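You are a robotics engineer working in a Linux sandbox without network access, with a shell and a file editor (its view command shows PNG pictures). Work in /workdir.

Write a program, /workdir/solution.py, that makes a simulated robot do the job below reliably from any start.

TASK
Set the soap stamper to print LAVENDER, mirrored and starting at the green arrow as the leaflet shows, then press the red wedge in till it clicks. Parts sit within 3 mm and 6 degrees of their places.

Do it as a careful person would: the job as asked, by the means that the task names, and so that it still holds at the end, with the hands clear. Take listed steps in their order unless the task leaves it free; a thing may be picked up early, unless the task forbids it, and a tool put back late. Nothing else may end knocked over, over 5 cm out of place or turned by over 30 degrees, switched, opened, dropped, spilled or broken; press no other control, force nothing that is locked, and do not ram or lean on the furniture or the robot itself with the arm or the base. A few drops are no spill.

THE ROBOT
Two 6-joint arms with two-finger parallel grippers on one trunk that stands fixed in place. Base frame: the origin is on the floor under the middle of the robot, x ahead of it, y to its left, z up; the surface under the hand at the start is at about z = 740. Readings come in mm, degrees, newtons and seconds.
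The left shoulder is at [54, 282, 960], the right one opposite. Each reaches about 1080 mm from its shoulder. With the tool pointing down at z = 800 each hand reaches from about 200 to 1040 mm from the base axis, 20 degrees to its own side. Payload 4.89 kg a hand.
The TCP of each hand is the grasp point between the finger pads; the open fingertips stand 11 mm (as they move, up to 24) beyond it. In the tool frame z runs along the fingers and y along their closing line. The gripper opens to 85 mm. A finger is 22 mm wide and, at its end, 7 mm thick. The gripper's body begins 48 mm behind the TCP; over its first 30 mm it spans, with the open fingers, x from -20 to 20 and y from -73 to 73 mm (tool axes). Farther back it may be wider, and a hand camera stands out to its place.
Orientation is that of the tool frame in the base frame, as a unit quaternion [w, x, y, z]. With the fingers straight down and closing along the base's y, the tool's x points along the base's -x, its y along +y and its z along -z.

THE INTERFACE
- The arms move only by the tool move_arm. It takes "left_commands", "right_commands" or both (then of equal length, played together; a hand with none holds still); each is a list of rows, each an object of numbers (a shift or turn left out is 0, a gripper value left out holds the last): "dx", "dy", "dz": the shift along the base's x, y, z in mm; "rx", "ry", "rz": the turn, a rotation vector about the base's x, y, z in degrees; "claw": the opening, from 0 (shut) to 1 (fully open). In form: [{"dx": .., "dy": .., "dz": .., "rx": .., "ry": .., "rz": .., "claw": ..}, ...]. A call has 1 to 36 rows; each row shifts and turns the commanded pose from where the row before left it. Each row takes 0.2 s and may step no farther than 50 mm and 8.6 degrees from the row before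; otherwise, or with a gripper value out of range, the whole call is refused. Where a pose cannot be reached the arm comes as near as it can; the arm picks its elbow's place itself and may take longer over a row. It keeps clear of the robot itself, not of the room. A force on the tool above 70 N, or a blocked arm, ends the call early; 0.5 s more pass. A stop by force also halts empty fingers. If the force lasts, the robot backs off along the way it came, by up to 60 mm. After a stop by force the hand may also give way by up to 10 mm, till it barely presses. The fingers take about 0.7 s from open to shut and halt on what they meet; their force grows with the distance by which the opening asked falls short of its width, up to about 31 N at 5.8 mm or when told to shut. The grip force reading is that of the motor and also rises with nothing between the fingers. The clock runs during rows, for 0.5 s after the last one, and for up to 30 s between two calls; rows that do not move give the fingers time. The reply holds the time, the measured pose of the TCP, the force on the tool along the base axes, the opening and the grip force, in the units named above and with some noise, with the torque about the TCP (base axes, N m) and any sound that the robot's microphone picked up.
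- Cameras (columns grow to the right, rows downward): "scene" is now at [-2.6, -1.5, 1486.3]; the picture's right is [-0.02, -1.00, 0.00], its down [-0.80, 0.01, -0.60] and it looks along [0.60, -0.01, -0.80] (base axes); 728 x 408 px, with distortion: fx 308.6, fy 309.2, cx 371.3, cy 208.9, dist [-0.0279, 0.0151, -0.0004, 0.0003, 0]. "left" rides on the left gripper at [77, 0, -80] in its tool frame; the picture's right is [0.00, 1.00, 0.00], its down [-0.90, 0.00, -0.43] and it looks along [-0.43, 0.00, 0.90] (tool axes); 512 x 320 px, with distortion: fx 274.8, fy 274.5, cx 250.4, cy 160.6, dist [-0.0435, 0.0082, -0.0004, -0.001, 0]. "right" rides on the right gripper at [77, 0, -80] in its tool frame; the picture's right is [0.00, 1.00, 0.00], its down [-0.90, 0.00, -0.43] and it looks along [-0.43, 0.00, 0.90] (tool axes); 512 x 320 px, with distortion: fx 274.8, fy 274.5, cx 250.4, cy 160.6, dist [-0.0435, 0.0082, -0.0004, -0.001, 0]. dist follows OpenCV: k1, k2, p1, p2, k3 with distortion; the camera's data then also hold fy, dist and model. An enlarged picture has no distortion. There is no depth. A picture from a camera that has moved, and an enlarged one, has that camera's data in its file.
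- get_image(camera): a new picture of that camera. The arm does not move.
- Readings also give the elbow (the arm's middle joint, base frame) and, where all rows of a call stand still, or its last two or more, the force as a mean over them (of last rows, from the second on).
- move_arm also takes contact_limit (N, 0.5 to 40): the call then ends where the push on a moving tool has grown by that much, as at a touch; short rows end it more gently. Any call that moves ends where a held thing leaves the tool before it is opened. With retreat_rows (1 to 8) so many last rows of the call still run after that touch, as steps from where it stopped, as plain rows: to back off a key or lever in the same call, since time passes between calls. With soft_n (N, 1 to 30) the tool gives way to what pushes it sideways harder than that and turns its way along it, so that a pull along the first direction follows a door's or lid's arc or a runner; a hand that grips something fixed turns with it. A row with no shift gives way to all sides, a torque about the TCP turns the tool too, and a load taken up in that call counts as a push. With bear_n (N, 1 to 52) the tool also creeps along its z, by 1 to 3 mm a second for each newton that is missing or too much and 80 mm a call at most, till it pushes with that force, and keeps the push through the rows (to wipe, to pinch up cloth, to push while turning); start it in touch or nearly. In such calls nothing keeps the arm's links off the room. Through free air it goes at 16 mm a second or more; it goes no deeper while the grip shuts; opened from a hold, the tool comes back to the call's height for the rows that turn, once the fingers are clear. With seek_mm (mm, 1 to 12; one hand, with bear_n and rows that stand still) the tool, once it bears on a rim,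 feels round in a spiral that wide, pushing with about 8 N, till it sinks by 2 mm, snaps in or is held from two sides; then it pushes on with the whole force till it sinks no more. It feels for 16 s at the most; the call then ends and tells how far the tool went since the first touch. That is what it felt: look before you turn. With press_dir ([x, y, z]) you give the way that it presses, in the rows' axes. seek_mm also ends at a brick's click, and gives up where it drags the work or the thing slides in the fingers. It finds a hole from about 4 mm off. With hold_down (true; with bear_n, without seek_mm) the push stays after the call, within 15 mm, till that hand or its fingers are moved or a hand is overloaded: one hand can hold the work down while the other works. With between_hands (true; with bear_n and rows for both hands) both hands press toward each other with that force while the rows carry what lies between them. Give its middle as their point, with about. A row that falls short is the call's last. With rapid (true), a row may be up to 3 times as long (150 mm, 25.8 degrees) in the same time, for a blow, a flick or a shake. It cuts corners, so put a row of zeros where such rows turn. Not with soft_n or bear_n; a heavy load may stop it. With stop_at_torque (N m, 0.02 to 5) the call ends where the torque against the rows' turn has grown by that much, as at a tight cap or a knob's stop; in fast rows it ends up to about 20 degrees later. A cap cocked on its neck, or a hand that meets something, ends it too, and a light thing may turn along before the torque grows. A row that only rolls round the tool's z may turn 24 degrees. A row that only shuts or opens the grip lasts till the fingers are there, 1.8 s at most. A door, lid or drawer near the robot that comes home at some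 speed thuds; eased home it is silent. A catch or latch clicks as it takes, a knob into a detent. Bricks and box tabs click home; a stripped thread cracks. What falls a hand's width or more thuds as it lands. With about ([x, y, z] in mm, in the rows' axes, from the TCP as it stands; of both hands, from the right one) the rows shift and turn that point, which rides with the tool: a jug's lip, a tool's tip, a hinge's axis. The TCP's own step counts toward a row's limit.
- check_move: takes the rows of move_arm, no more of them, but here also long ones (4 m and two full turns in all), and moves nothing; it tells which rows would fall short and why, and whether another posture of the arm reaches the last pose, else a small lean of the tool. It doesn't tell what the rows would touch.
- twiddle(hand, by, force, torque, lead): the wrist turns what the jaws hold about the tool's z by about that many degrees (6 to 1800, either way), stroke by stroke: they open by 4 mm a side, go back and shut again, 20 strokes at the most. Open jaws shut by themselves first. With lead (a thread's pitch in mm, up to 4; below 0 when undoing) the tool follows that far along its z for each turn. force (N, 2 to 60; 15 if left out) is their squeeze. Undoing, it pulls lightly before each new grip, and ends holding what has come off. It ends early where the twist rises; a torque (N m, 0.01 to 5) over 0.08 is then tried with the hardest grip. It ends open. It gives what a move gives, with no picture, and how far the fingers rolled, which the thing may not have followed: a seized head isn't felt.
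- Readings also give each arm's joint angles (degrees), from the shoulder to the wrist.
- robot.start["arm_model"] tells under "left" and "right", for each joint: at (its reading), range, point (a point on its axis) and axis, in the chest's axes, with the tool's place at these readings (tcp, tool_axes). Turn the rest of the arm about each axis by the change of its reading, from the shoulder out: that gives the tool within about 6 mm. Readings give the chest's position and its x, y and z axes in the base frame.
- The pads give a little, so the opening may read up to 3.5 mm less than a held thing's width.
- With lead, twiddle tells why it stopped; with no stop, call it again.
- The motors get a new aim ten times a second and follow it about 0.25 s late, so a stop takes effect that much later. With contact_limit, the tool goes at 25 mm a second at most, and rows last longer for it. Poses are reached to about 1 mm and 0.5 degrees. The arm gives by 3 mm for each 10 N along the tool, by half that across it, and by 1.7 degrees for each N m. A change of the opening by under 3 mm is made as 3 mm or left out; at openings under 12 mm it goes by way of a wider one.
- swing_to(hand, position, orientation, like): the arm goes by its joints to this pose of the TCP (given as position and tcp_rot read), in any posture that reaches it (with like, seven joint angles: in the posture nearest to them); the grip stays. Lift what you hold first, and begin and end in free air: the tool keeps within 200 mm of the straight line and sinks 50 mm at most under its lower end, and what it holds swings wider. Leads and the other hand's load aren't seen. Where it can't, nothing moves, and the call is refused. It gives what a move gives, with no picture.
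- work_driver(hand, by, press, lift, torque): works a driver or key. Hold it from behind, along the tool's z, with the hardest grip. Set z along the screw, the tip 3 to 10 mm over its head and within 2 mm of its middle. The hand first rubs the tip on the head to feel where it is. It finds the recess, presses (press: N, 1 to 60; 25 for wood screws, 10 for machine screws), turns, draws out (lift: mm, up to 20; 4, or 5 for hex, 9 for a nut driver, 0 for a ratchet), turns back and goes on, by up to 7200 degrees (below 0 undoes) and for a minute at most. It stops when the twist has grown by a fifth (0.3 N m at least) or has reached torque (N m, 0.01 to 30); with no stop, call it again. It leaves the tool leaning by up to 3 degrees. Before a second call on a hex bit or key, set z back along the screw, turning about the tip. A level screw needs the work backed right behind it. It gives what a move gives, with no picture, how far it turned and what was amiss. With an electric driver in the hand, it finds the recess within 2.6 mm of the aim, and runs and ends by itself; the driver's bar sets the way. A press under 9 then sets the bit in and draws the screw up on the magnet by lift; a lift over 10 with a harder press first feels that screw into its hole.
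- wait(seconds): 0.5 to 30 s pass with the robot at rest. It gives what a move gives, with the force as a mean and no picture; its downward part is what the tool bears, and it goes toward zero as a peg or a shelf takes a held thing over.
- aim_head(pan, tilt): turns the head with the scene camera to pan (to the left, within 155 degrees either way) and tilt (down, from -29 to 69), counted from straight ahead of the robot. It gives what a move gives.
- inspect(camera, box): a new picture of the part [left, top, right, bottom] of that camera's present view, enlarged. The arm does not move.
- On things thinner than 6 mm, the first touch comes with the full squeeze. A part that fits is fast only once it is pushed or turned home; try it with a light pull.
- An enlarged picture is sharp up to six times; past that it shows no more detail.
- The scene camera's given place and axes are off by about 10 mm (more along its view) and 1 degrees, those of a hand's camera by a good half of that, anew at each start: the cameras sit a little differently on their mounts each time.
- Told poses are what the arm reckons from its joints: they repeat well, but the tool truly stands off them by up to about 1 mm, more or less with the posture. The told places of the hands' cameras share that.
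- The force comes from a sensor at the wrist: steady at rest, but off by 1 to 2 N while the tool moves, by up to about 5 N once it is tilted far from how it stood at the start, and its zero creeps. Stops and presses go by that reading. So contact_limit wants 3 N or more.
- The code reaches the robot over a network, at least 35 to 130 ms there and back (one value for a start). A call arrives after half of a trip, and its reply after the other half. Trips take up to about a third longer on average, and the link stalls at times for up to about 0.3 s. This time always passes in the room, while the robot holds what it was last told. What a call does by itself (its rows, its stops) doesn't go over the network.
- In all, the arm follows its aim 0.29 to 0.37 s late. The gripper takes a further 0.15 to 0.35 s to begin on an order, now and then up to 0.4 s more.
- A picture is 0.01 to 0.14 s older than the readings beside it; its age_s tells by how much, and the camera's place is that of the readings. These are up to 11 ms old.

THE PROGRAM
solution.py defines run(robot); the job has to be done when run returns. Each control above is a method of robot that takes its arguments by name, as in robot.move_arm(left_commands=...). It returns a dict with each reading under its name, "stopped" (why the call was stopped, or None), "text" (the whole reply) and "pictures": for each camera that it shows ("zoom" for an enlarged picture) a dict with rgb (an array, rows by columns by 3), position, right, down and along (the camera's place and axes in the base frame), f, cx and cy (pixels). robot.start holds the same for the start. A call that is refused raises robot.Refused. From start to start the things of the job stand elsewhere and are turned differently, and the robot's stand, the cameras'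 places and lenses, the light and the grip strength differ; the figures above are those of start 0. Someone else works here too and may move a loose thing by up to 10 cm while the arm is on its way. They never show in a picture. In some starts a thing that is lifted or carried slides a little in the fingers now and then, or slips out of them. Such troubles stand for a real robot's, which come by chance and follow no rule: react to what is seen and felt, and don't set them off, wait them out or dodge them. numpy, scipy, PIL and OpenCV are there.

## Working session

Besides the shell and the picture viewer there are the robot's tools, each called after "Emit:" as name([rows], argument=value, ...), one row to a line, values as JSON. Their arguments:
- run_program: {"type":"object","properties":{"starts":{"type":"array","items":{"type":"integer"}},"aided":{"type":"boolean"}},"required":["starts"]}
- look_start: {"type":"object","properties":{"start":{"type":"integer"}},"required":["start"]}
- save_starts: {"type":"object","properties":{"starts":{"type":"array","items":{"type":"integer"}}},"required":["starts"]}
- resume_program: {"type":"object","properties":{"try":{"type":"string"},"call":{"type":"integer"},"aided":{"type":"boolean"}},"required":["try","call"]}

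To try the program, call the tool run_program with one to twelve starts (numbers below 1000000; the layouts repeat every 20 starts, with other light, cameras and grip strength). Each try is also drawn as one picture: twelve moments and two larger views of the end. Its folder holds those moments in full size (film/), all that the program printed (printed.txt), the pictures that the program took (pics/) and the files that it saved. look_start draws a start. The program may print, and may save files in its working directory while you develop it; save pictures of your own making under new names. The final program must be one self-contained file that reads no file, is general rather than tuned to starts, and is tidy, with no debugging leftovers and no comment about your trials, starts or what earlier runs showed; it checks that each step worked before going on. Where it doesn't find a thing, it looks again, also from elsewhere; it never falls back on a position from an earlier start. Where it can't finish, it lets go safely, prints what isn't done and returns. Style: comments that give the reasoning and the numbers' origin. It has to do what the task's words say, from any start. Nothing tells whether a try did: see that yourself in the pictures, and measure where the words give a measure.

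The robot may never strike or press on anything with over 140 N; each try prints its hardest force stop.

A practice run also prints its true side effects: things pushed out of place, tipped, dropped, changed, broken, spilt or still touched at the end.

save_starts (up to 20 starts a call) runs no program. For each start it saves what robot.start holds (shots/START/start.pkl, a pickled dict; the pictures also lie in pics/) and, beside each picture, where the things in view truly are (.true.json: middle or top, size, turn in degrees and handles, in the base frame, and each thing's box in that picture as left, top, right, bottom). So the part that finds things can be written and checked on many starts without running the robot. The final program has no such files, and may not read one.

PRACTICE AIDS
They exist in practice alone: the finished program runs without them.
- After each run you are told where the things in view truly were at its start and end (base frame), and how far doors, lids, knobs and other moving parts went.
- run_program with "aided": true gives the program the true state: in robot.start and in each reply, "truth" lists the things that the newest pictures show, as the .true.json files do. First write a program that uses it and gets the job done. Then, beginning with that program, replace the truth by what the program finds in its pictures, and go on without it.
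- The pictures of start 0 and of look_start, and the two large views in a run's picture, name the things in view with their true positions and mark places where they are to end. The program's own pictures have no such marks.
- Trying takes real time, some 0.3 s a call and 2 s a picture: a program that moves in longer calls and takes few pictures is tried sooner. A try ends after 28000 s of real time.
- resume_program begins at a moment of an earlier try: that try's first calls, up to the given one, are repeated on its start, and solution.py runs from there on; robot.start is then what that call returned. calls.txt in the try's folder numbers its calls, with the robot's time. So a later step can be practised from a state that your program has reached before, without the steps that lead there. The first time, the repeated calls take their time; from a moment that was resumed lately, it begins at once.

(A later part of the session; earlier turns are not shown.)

View /tmp/s.png

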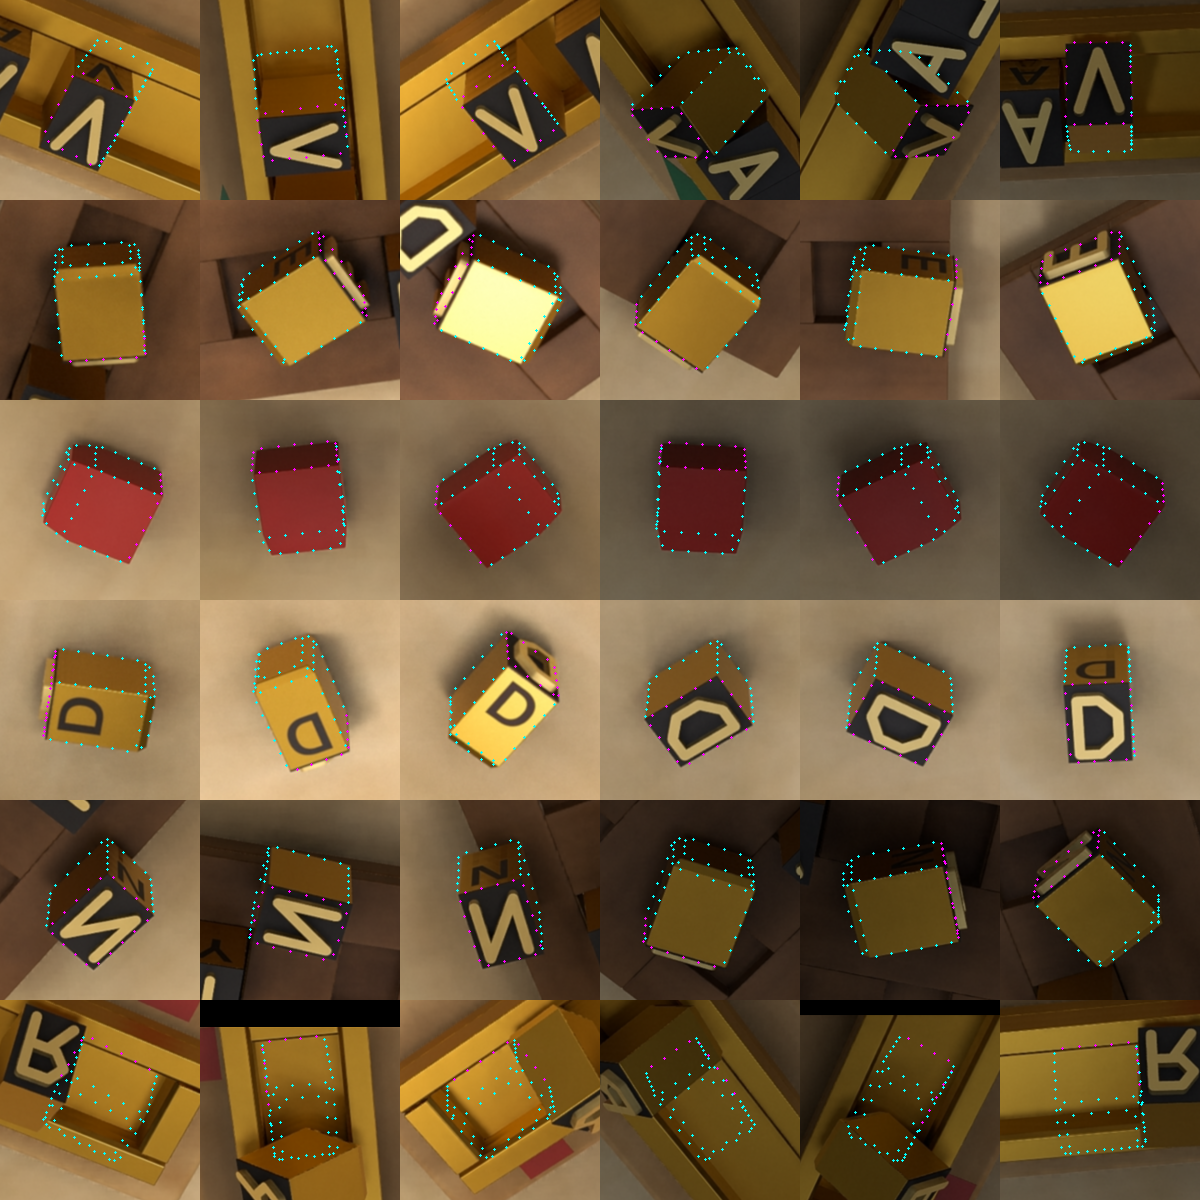

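```bash
cd /workdir && ls dev && wc -l dev/p*.py && cat dev/build.sh && cat dev/p1_model.py
```

```text
base.py
build.sh
cal1.py
cal2.py
cal3.py
cal4.py
dL.npy
dbg.py
h_data.py
lib.py
mk_samples.py
p1_model.py
p2_vision.py
p2b_stray.py
p3_arm.py
p4_job.py
samples.pkl
sheet.py
t1.py
t10.py
t11.py
t12.py
t13.py
t14.py
t15.py
t16.py
t17.py
t18.py
t2.py
t3.py
t4.py
t5.py
t6.py
t7.py
t8.py
t9.py
vis.py
  177 dev/p1_model.py
  408 dev/p2_vision.py
  142 dev/p2b_stray.py
  223 dev/p3_arm.py
  569 dev/p4_job.py
 1519 total
cd /workdir; cat dev/p1_model.py dev/p2_vision.py dev/p2b_stray.py dev/p3_arm.py dev/p4_job.py dev/dbg.py $1 > solution.py; python3 -c "import solution"
"""Set the soap stamper to print LAVENDER and lock the line with the red wedge.

The head camera finds the stamper and the two type cases. Each hand then calibrates its
own camera on the letters of its case and reads them. Block by block, a hand grips the
block, measures how it sits in the fingers, lowers it into the channel, slides it up to
its neighbour and checks the line from above. The wedge goes last and is pressed home.

Lengths are in mm, angles in degrees, forces in N. A pose is a 4 x 4 matrix in the base frame.
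"""
import itertools

import cv2
import numpy as np
from numpy.linalg import inv, norm
from scipy.optimize import least_squares
from scipy.spatial.transform import Rotation

# ------------------------------------------------------------------ the parts

WORD = "LAVENDER"
WEDGE = "wedge"
LINE = (*WORD, WEDGE)
TABLE_Z = 740.0             # from the robot's data; each hand refines it when it calibrates

# Sizes of the parts, measured in close-ups from calibrated hand cameras.
# A block's frame lies in the middle of its foot: x along the line, y toward the letter's head.
BLOCK = np.array([15.0, 20.0, 24.4])
WEDGE_SIZE = np.array([13.7, 20.0, 23.0])
GLYPH_Z = 26.4              # the letter stands 2 mm proud of the block's dark face
BRASS_SIDE = (2.4, 24.0)    # a block's upright side, between its tapered foot and its dark face
TAPER = 2.0                 # the sole is this much smaller all round
WEDGE_FOOT = 6.0            # height of the wedge's taper
CASE = (65.0, 55.0, 13.0)   # a type case's half sizes and height
POCKET_Z = 8.0              # floor of its pockets, over the table
# The stamper's frame lies in the middle of the channel's floor, turned like the blocks in it.
# As on the leaflet, the line starts at +x, and the arrow lies on the side of the letters' feet.
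FLOOR_Z = 36.0              # floor of the channel, over the table
RIM_Z = 10.0
RIM = (75.7, 17.35)         # half sizes of the brass frame
CHANNEL = (67.7, 10.4)      # half sizes of the room inside it
BASE = (90.0, 32.0)         # half sizes of the wooden base
MARK_Z = -5.0               # its top, which bears both marks
ARROW = [(43.8, -25.0), (65.8, -30.5), (65.8, -19.5)]
RED_MARK = (7.0, 4.5, -60.4, -25.0)     # half sizes and middle

# Centre lines of the mirrored letters' round-ended strokes. F, P and Y aren't in the word,
# but have to be known so that they aren't taken for E, R and V.
GX, GY, STROKE_RADIUS = 4.6, 6.9, 1.2
STROKES = {
    "A": [[(-GX, -GY), (0, GY), (GX, -GY)], [(-3.2, -2.76), (3.2, -2.76)]],
    "D": [[(GX, GY), (-0.45, GY), (-GX, 3.1), (-GX, -3.1), (-0.45, -GY), (GX, -GY), (GX, GY)]],
    "E": [[(-GX, GY), (GX, GY), (GX, -GY), (-GX, -GY)], [(GX, 0), (-2.76, 0)]],
    "F": [[(-GX, GY), (GX, GY), (GX, -GY)], [(GX, 0), (-2.76, 0)]],
    "L": [[(GX, GY), (GX, -GY), (-GX, -GY)]],
    "N": [[(GX, -GY), (GX, GY), (-GX, -GY), (-GX, GY)]],
    "P": [[(GX, -GY), (GX, GY), (-1.85, GY), (-GX, 3.1), (-1.85, -0.7), (GX, -0.7)]],
    "R": [[(GX, -GY), (GX, GY), (-1.85, GY), (-GX, 3.2), (-1.85, -0.5), (GX, -0.5)],
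          [(0, -0.5), (-GX, -GY)]],
    "V": [[(-GX, GY), (0, -GY), (GX, GY)]],
    "Y": [[(-GX, GY), (0, -0.28), (GX, GY)], [(0, -0.28), (0, -GY)]],
}

# Weights of red, green and blue under which a surface stands out from what lies round it.
CREAM, BRASS, RED, GREEN, LIGHT = (0, 1, 0), (0.5, 0.5, -1), (1, -1, 0), (-1, 0.7, 0), (1, 1, 1)


def size_of(kind):
    return WEDGE_SIZE if kind == WEDGE else BLOCK


def top_of(kind):
    return WEDGE_SIZE[2] if kind == WEDGE else GLYPH_Z


def slot_x(index):
    """Middle of a letter in a line that is packed tight against the arrow's end."""
    return CHANNEL[0] - BLOCK[0] * (index + 0.5)


class Trouble(Exception):
    """A step didn't work out; the text says what was seen or felt."""


class Dropped(Trouble):
    """The fingers have lost what they held."""


# ------------------------------------------------------------------ geometry

def twist(v):
    """The pose for a shift v[:3] and a rotation vector v[3:]."""
    pose = np.eye(4)
    pose[:3, :3] = Rotation.from_rotvec(np.array(v[3:6], float), degrees=True).as_matrix()
    pose[:3, 3] = v[:3]
    return pose


def frame(x=0.0, y=0.0, z=0.0, yaw=0.0):
    return twist([x, y, z, 0, 0, yaw])


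def pitch(angle):
    return twist([0, 0, 0, 0, angle, 0])


def turn_of(pose):
    return Rotation.from_matrix(pose[:3, :3]).as_rotvec(degrees=True)


def yaw_of(pose):
    return np.degrees(np.arctan2(pose[1, 0] - pose[0, 1], pose[0, 0] + pose[1, 1]))


def wrap(angle):
    return (angle + 180) % 360 - 180


def apply(pose, points):
    return np.asarray(points, float) @ pose[:3, :3].T + pose[:3, 3]


def at_height(pose, z):
    pose = pose.copy()
    pose[2, 3] = z
    return pose


def grid(half_x, half_y, step, z=0.0):
    x, y = np.meshgrid(*(step * np.arange(-round(h / step), round(h / step) + 1) for h in (half_x, half_y)))
    return np.dstack([x, y, np.full(x.shape, float(z))])


def corners(half_x, half_y, x=0.0, y=0.0):
    """A rectangle, anticlockwise."""
    return [(x + i * half_x, y + j * half_y) for i, j in ((-1, -1), (1, -1), (1, 1), (-1, 1))]


class Box:
    """A solid that can hide things from a camera."""

    def __init__(self, pose, low, high):
        self.pose, self.low, self.high = pose, np.array(low, float), np.array(high, float)

    @staticmethod
    def around(pose, half_x, half_y, bottom, top):
        return Box(pose, (-half_x, -half_y, bottom), (half_x, half_y, top))

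    def corners(self):
        return apply(self.pose, [(x, y, z) for x in (self.low[0], self.high[0])
                                 for y in (self.low[1], self.high[1]) for z in (self.low[2], self.high[2])])

    def top_under(self, points):
        """The height of the top under each point, for a box that stands level; 0 beside it."""
        p = apply(inv(self.pose), points)[..., :2]
        return ((p > self.low[:2]) & (p < self.high[:2])).all(-1) * (self.pose[2, 3] + self.high[2])

    def hides(self, eye, points):
        eye = apply(inv(self.pose), eye)
        way = apply(inv(self.pose), points) - eye + 1e-9
        a, b = (self.low - eye) / way, (self.high - eye) / way
        enters, leaves = np.minimum(a, b).max(-1), np.maximum(a, b).min(-1)
        return (enters < leaves) & (enters < 1) & (leaves > 0)


def middle_of(kind, pose):
    return apply(pose, (0, 0, size_of(kind)[2] / 2))


def square(middle, half):
    return Box.around(frame(*middle), half, half, 0, 0).corners()


def box_of(kind, pose, margin=0.0):
    x, y, _ = size_of(kind)
    return Box.around(pose, x / 2 + margin, y / 2 + margin, -margin, top_of(kind) + margin)
```

```bash
cd /workdir && cat dev/p2_vision.py
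```

```text
# ------------------------------------------------------------------ seeing

class Picture:
    """A picture with its camera. fix leads from the camera's told pose to its true one."""

    def __init__(self, data, fix=np.eye(4), blinds=()):
        self.rgb = cv2.GaussianBlur(np.asarray(data["rgb"], np.float32), (0, 0), 0.7)
        self.told = np.eye(4)
        self.told[:3] = np.c_[data["right"], data["down"], data["along"], data["position"]]
        self.pose = self.told @ fix
        self.focal = np.array([data["f"], data.get("fy", data["f"])])
        self.centre = np.array([data["cx"], data["cy"]])
        self.k1, self.k2 = data.get("dist", (0, 0))[:2]
        self.blinds = list(blinds)

    @property
    def eye(self):
        return self.pose[:3, 3]

    def project(self, points, pose=None):
        pose = self.pose if pose is None else pose
        p = (np.asarray(points, float) - pose[:3, 3]) @ pose[:3, :3]
        u = p[..., :2] / np.maximum(p[..., 2:], 1.0)
        r2 = np.minimum((u ** 2).sum(-1, keepdims=True), 2.5)
        return u * (1 + self.k1 * r2 + self.k2 * r2 ** 2) * self.focal + self.centre

    def colours(self, points):
        """The colours at an array of rows by columns of points; NaN outside the picture."""
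        return cv2.remap(self.rgb, self.project(points).astype(np.float32), None, cv2.INTER_LINEAR,
                         borderValue=(np.nan,) * 3)

    def shows(self, points, blinds=()):
        """Which of the points lie in the picture with nothing known in front of them."""
        u = self.project(points)
        seen = (u > 1).all(-1) & (u < np.array(self.rgb.shape[1::-1]) - 2).all(-1)
        for box in [*self.blinds, *blinds]:
            seen &= ~box.hides(self.eye, points)
        return seen


class Edges:
    """Points on an outline, with their outward normals and the tint that is stronger inside (None: any)."""

    def __init__(self, points, normals, tint):
        self.points, self.normals, self.tint = np.array(points, float), np.array(normals, float), tint

    @staticmethod
    def of_lines(lines, z, tint, step=1.0, trim=1.0):
        points, normals = [], []
        for a, b in np.array(lines, float):
            length = norm(b - a)
            along = (b - a) / length
            for s in np.linspace(trim, length - trim, max(2, int(length / step))):
                points.append([*(a + s * along), z])
                normals.append([along[1], -along[0], 0])
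        return Edges(points, normals, tint)

    @staticmethod
    def of_polygon(polygon, z, tint, step=1.0):
        return Edges.of_lines(list(zip(polygon, polygon[1:] + polygon[:1])), z, tint, step)

    def part(self, keep):
        return Edges(self.points[keep], self.normals[keep], self.tint)

    def moved(self, pose):
        return Edges(apply(pose, self.points), self.normals @ pose[:3, :3].T, self.tint)

    def shown(self, picture, pose, blinds=()):
        return self.part(picture.shows(apply(pose, self.points), blinds))

    def facing(self, picture, pose):
        """How wide a wall of 1 mm under each point looks from the camera; below 0 it is hidden."""
        way = apply(inv(pose), picture.eye) - self.points
        return (way * self.normals).sum(1) / way[:, 2]


def stroke_distance(letter, points):
    best = np.full(points.shape[:-1], np.inf)
    for line in STROKES[letter]:
        for a, b in zip(np.array(line[:-1]), np.array(line[1:])):
            t = np.clip((points[..., :2] - a) @ (b - a) / ((b - a) @ (b - a)), 0, 1)
            best = np.minimum(best, norm(points[..., :2] - a - t[..., None] * (b - a), axis=-1))
    return best


def glyph_edges(letter):
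    """The outline of a letter: the flanks and round ends of its strokes, where these lie free."""
    lines = [pair for line in STROKES[letter] for a, b in zip(line, line[1:]) for pair in ((a, b), (b, a))]
    flanks = Edges.of_lines(lines, GLYPH_Z, CREAM, step=0.6, trim=0.0)
    ends = np.array([(*p, GLYPH_Z) for p in sorted({p for line in STROKES[letter] for p in line})])
    angle = np.radians(np.arange(0, 360, 30))
    normals = np.r_[flanks.normals, np.tile(np.c_[np.cos(angle), np.sin(angle), 0 * angle], (len(ends), 1))]
    points = np.r_[flanks.points, np.repeat(ends, len(angle), 0)] + STROKE_RADIUS * normals
    free = stroke_distance(letter, points + 0.7 * normals) > STROKE_RADIUS + 0.68
    return Edges(points, normals, CREAM).part(free)


GLYPH_EDGES = {letter: glyph_edges(letter) for letter in STROKES}
GLYPH_IMAGES = {letter: np.clip(STROKE_RADIUS + 0.5 - stroke_distance(letter, grid(6, 8.5, 0.5)), 0, 1)
                .astype(np.float32) for letter in STROKES}
RIM_EDGES = Edges.of_polygon(corners(*RIM), RIM_Z, BRASS)
MARK_EDGES = [Edges.of_polygon(ARROW, MARK_Z, GREEN), Edges.of_polygon(corners(*RED_MARK), MARK_Z, RED)]


def find_edges(picture, edges, pose, reach):
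    """How far along its normal each point's edge truly lies, and whether there is a clear one."""
    offsets = np.linspace(-reach - 0.3, reach + 0.3, 41)
    across = apply(pose, edges.points[:, None] + offsets[:, None] * edges.normals[:, None])
    colours = picture.colours(across)
    k = max(1, round(0.2 / (offsets[1] - offsets[0])))
    step = np.nan_to_num(colours[:, :-2 * k] - colours[:, 2 * k:])
    drop = norm(step, axis=-1) if edges.tint is None else step @ np.array(edges.tint, np.float32)
    offsets = offsets[k:-k]
    best = (drop * (1 - 0.4 * np.minimum((offsets / reach) ** 2, 2))).argmax(1)     # of two alike, the nearer
    peak = drop[np.arange(len(drop)), best]
    weight = np.maximum(drop - 0.6 * peak[:, None], 0) * (abs(offsets - offsets[best, None]) < 0.6) + 1e-9
    clear = peak > max(4.0, 0.25 * np.percentile(peak, 70))     # 4 grey levels are more than the grain
    return (weight * offsets).sum(1) / weight.sum(1), clear


def fit_edges(picture, groups, pose, slack, reaches):
    """Move a model till its edges lie on the picture's.

    slack is how far the pose may be off, as a twist in its own frame; 0 fixes a coordinate.
    Gives the pose and the share of the points that lie within 0.4 mm of an edge.
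    """
    groups = [edges for edges in groups if len(edges.points)]
    free = np.flatnonzero(slack)
    v = np.zeros(6)
    for reach in reaches:
        now = pose @ twist(v)
        points, found, normals = [np.zeros((0, 3))], [np.zeros((0, 3))], [np.zeros((0, 3))]
        for edges in groups:
            shift, clear = find_edges(picture, edges, now, reach)
            points.append(edges.points[clear])
            normals.append(edges.normals[clear])
            found.append(points[-1] + shift[clear, None] * normals[-1])
        points, found, normals = map(np.concatenate, (points, found, normals))
        if len(points) < 12:
            return pose, 0.0
        # gauge turns a miss in the picture into mm along the edge's normal.
        pixels = picture.project(apply(now, found))
        along = picture.project(apply(now, found + np.cross(normals, [0, 0, 1]))) - pixels
        gauge = np.c_[-along[:, 1], along[:, 0]]
        gauge /= (gauge * (picture.project(apply(now, found + normals)) - pixels)).sum(1)[:, None]

        def misses(x):
            v[free] = x
            return ((picture.project(apply(pose @ twist(v), points)) - pixels) * gauge).sum(1)

        def costs(x, scale=0.2 * reach):
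            # Cauchy's loss lets stray edges go; the slack counts like a point that is good to 0.2 mm.
            off = misses(x) / scale
            return np.r_[scale * np.sign(off) * np.sqrt(np.log1p(off ** 2)), 0.2 * x / np.array(slack)[free]]

        off = misses(least_squares(costs, v[free], max_nfev=20).x)
    return pose @ twist(v), (abs(off) < 0.4).sum() / sum(len(e.points) for e in groups)


STANDING = (3, 3, 0, 0, 0, 5)       # slack of a thing that stands on a known level
ANY_LEVEL = (6, 6, 10, 0, 0, 5)     # the same, seen by a camera that isn't calibrated yet
HELD = (0.05, 0.5, 3, 0, 3, 1)      # slack of a block between the pads


def top_edges(picture, kind, pose):
    """The edges on a block's top that can be trusted from this camera."""
    if kind == WEDGE:
        top = Edges.of_polygon(corners(*WEDGE_SIZE[:2] / 2), WEDGE_SIZE[2], RED, 0.5)
        crease = top.facing(picture, pose) > 0.03       # where a red side shows, only the brightness changes
        return [top.part(~crease), Edges(top.points[crease], top.normals[crease], None)]
    # Where the letter's wall shows, the light decides whether its top or its foot makes the edge.
    # And an edge is sure to stand out only where the dark face lies behind it.
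    glyph = GLYPH_EDGES[kind]
    way = apply(inv(pose), picture.eye) - glyph.points
    behind = glyph.points - way * (GLYPH_Z - BLOCK[2]) / way[:, 2:]
    return [glyph.part((glyph.facing(picture, pose) < 0.15) & (abs(behind[:, :2]) < BLOCK[:2] / 2 - 0.4).all(1))]


def side_edges(picture, pose, half, z):
    """The level edges at that height on those sides of a block that face the camera."""
    edges = Edges.of_polygon(corners(*half), z, None, 0.5)
    return edges.part(edges.facing(picture, pose) > 0.2).shown(picture, pose)


def fit_block(picture, kind, pose, slack=STANDING, alone=False):
    """The exact pose of a standing letter or wedge from one that is a few mm off, or None."""
    groups = [*top_edges(picture, kind, pose)]
    if alone and kind != WEDGE:
        groups.append(side_edges(picture, pose, BLOCK[:2] / 2, BRASS_SIDE[1]))
    reaches = (5, 3, 1.5, 0.8, 0.6) if kind == WEDGE else (2, 1.5, 0.8, 0.6)
    pose, support = fit_edges(picture, groups, pose, slack, reaches)
    return pose if support > 0.7 else None


def held_edges(picture, kind, pose):
    """The edges of a block that show between the fingers."""
    half = size_of(kind)[:2] / 2
    if kind != WEDGE:
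        return top_edges(picture, kind, pose) + [side_edges(picture, pose, half, z) for z in BRASS_SIDE]
    top = Edges.of_polygon(corners(*half - (0, TAPER)), WEDGE_SIZE[2], None, 0.5)
    return [top.part(top.normals[:, 0] > 0.5), top.part(top.normals[:, 0] < -0.5),
            side_edges(picture, pose, half - TAPER, 0)]


def fit_held(picture, kind, pose):
    """The pose of a block between the pads that was last at pose, or None.

    One view tells distance poorly. But a block that slips follows its weight: it sinks, and it
    tips about the pads. Those two motions can be told well.
    """
    pad = frame(z=BLOCK[2] - 5)
    best, best_support = None, 0.75
    for down, tip in itertools.product((0, 2.5, 5, 7.5, -2.5), (0, -7, 7)):
        start = pose @ pad @ frame(z=-down) @ pitch(tip)
        groups = [edges.moved(inv(pad)) for edges in held_edges(picture, kind, start @ inv(pad))]
        fitted, support = fit_edges(picture, groups, start, HELD, (1.5, 0.8, 0.6))
        if support > best_support:
            best, best_support = fitted @ inv(pad), support + 0.03      # of two alike, the smaller slip
        if support > 0.92:
            break
    print("      fit_held", round(best_support - 0.03, 2), down, tip)
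    return best


def read_letter(picture, poses, spread):
    """Match all letters within spread mm of each pose. Gives the best: score, letter and pose."""
    best = (0.0, None, None)
    patch = grid(6 + spread, 8.5 + spread, 0.5, GLYPH_Z)
    for pose in poses:
        green = np.nan_to_num(picture.colours(apply(pose, patch))[..., 1])
        for letter, image in GLYPH_IMAGES.items():
            _, score, _, (i, j) = cv2.minMaxLoc(cv2.matchTemplate(green, image, cv2.TM_CCOEFF_NORMED))
            if score > best[0]:
                best = (score, letter, pose @ frame(i / 2 - spread, j / 2 - spread))
    return best


GOOD_MATCH = 0.75           # a letter matches itself with over 0.85, anything else stays under 0.7


def peaks(image, least, radius):
    """Row and column of the local maxima over least, the highest first."""
    image = np.nan_to_num(image).copy()
    while image.max() > least:
        row, column = np.unravel_index(image.argmax(), image.shape)
        yield row, column
        cv2.circle(image, (int(column), int(row)), radius, 0, -1)


def disc(radius):
    return cv2.getStructuringElement(cv2.MORPH_ELLIPSE, (2 * radius + 1, 2 * radius + 1))


def ramp(value, low, high):
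    return np.clip((value - low) / (high - low), 0, 1)


def wedge_like(colours):
    r, g, b = np.moveaxis(np.nan_to_num(colours), -1, 0)
    return ramp((r - 2 * g + b) / (r + 30), 0.2, 0.35)      # the wedge has over 0.4, the cases' wood under 0.17


def brass_like(colours):
    _, g, b = np.moveaxis(colours, -1, 0)
    return ramp((g - b) / (g + 10), 0.4, 0.6)               # brass has about 0.7, any wood under 0.4


def face_like(colours):
    """A letter's face is dark grey, with the cream letter on it."""
    r, g, b = np.moveaxis(colours, -1, 0)
    return ramp(b / (r + 5), 0.6, 0.8) * (g < 0.6 * np.median(g) + 20)


def find_letters(picture, middle, half, foot_z, slack=STANDING):
    """All upright letters round middle whose feet stand at foot_z, as (letter, pose)."""
    plane = apply(frame(*middle[:2], foot_z), grid(half, half, 0.5, GLYPH_Z))
    green = np.nan_to_num(picture.colours(plane)[..., 1])
    ground = cv2.morphologyEx(green, cv2.MORPH_OPEN, disc(6))       # wipes out the 2.4 mm strokes, even if blurred
    strokes = ((green > 1.3 * ground + 10) & (ground > 0)).astype(np.float32)
    reads = [read_letter(picture, [frame(*plane[at][:2], foot_z, yaw) for yaw in range(0, 360, 6)], 6)
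             for at in itertools.islice(peaks(cv2.GaussianBlur(strokes, (0, 0), 10), 0.08, 26), 30)]
    found = []
    for score, letter, pose in sorted(reads, key=lambda read: -read[0]):
        if score > GOOD_MATCH and all(norm(pose[:2, 3] - other[:2, 3]) > 13 for _, other in found):
            pose = fit_block(picture, letter, pose, slack)
            if pose is not None:
                found.append((letter, pose))
    return found


def find_wedges(picture, middle, half, foot_z):
    """The upright wedge, seen from above, as a list of (WEDGE, pose)."""
    plane = apply(frame(*middle[:2], foot_z), grid(half, half, 0.5, WEDGE_SIZE[2]))
    red = (wedge_like(picture.colours(plane)) > 0.5).astype(np.uint8)
    found = []
    for outline in cv2.findContours(cv2.morphologyEx(red, cv2.MORPH_OPEN, disc(3)),
                                    cv2.RETR_EXTERNAL, cv2.CHAIN_APPROX_SIMPLE)[0]:
        if 200 < cv2.contourArea(outline) / 4 < 800:                    # the top alone has 280 mm2
            (column, row), _, angle = cv2.minAreaRect(outline)
            poses = [fit_block(picture, WEDGE, frame(*plane[round(row), round(column), :2], foot_z, yaw))
                     for yaw in (angle, angle + 90)]
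            found += [(WEDGE, pose) for pose in poses if pose is not None][:1]
    return found


def on_paper(colours):
    """The share of white among these colours: the leaflet's drawings have white all round them."""
    high, low = np.nan_to_num(colours).max(-1), np.nan_to_num(colours).min(-1)
    return np.mean((high - low < 0.14 * high) & (high > 0.6 * np.percentile(high, 90)))


def ring_round(pose, radius):
    angle = np.radians(np.arange(0, 360, 5))
    return apply(pose, radius * np.c_[np.cos(angle), np.sin(angle), 0 * angle])[None]


def find_cases(picture, middle, half):
    """Middles of the type cases, 130 x 110 mm of dark brown on the light table."""
    plane = apply(frame(*middle[:2], TABLE_Z + 15), grid(half, half, 4))
    colours = np.nan_to_num(picture.colours(plane))
    r, g, b = colours.transpose(2, 0, 1)
    table = cv2.morphologyEx(g, cv2.MORPH_CLOSE, np.ones((45, 45), np.uint8))
    brown = (g < 0.6 * table) & (r > 1.15 * g) & (g > b) & (r - g > 0.6 * (g - b))
    share = cv2.GaussianBlur(cv2.blur(brown.astype(np.float32), (25, 25)), (0, 0), 3)
    places = [plane[at] for at in peaks(share, 0.35, 30)]
    return [p for p in places if on_paper(picture.colours(ring_round(frame(*p), 100))) < 0.45]


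def find_frames(picture, middle, half, floor_z):
    """Rough poses of what looks like the stamper's brass frame, the likeliest first, either way round."""
    step = 2.0
    plane = apply(frame(*middle[:2], floor_z), grid(half, half, step, RIM_Z))
    colours = picture.colours(plane)
    yellow = (colours[..., 1] - colours[..., 2]) / (colours[..., 1] + 60)
    yellow = np.nan_to_num(yellow, nan=np.nanmedian(yellow)).astype(np.float32)
    yaws = np.arange(0, 180, 3)
    scores = []
    for yaw in yaws:
        p = abs(apply(frame(yaw=-yaw), grid(92, 92, step))[..., :2])
        outside = (p - RIM).max(-1)
        rails, band = (outside < 0) & (outside > -7), (outside > 1) & (outside < 12)
        scores.append(cv2.filter2D(yellow, -1, (rails / rails.sum() - band / band.sum()).astype(np.float32)))
    scores = np.array(scores)
    poses = [frame(*plane[row, column, :2], floor_z, yaws[scores[:, row, column].argmax()])
             for _, (row, column) in zip(range(6), peaks(scores.max(0), 0.06, 40))]
    return [p for p in poses if on_paper(picture.colours(ring_round(p, 110))) < 0.45]


def fit_stamper(picture, pose, line):
    """The stamper's exact pose from one that is a few mm off, or None.

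    line holds the blocks in it, as (kind, pose in the stamper's frame).
    """
    blocks = [box_of(kind, pose @ place, 0.5) for kind, place in line]
    brass = Box.around(pose, RIM[0] + 0.5, RIM[1] + 0.5, MARK_Z, RIM_Z)
    groups = [RIM_EDGES.shown(picture, pose, blocks)]
    groups += [edges.shown(picture, pose, [brass, *blocks]) for edges in MARK_EDGES]
    groups += [top_edges(picture, kind, pose @ place)[0].moved(place).shown(picture, pose)
               for kind, place in line if kind != WEDGE]
    groups = [edges for edges in groups if len(edges.points)]
    # The long sides would agree with any shift along the line, so the edges across it are judged apart.
    across = np.concatenate([abs(edges.normals[:, 0]) > 0.2 for edges in groups] or [[]])
    if across.sum() < 30 or len(across) < 70:
        return None
    # Glare can turn the brass white, so once the frame is nearly in place any step in colour counts.
    fine = [Edges(edges.points, edges.normals, None) if edges.tint == BRASS else edges for edges in groups]
    best, best_support = None, 0.68      # a true fit has over 0.75, a false one about 0.5 to 0.6
    for along in (0, -4, 4, -8, 8):
        fitted, _ = fit_edges(picture, groups, pose @ frame(along), STANDING, (3.5, 2))
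        fitted, _ = fit_edges(picture, fine, fitted, (3, 3, 0.5, 0, 0, 3), (1.2, 0.7))
        found = [find_edges(picture, edges, fitted, 1.0) for edges in fine]
        good = np.concatenate([clear & (abs(shift) < 0.5) for shift, clear in found])
        support = min(good[across].mean(), good[~across].mean())
        if support > best_support:
            best, best_support = fitted, support
        if support > 0.8:
            break
    print("      fit_stamper", round(best_support, 2), along, across.sum())
    return best


def shows_marks(picture, pose):
    """Whether the green arrow or the red mark is where this pose of the stamper has it."""
    arrow = picture.colours(apply(pose @ frame(59, -25), grid(4, 1.5, 1, MARK_Z)))
    mark = picture.colours(apply(pose @ frame(*RED_MARK[2:]), grid(5, 2.5, 1, MARK_Z)))
    return np.mean(arrow[..., 1] > arrow[..., 0] + 8) > 0.4 or np.mean(wedge_like(mark)) > 0.4


def find_standing(pictures, middle, half, table_z):
    """The blocks that stand upright in a pocket, on the table or on a case, as (kind, pose).

    One view leaves a block's level open; it is the one on which another view agrees.
    """
    found = []
    for picture in pictures:
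        for kind, pose in (find_letters(picture, middle, half, table_z + POCKET_Z)
                           + find_wedges(picture, middle, half, table_z + POCKET_Z)):
            ray = apply(pose, (0, 0, top_of(kind))) - picture.eye
            for level, other in itertools.product((POCKET_Z, 0, CASE[2]), pictures):
                guess = frame(*ray * (level - POCKET_Z) / ray[2]) @ pose
                if other is picture or any(norm(guess[:2, 3] - p[:2, 3]) < 13 for _, p in found):
                    continue
                second = fit_block(other, kind, guess)
                if second is not None and norm(second[:3, 3] - guess[:3, 3]) < 1.7:
                    found.append((kind, second))
    return found
```

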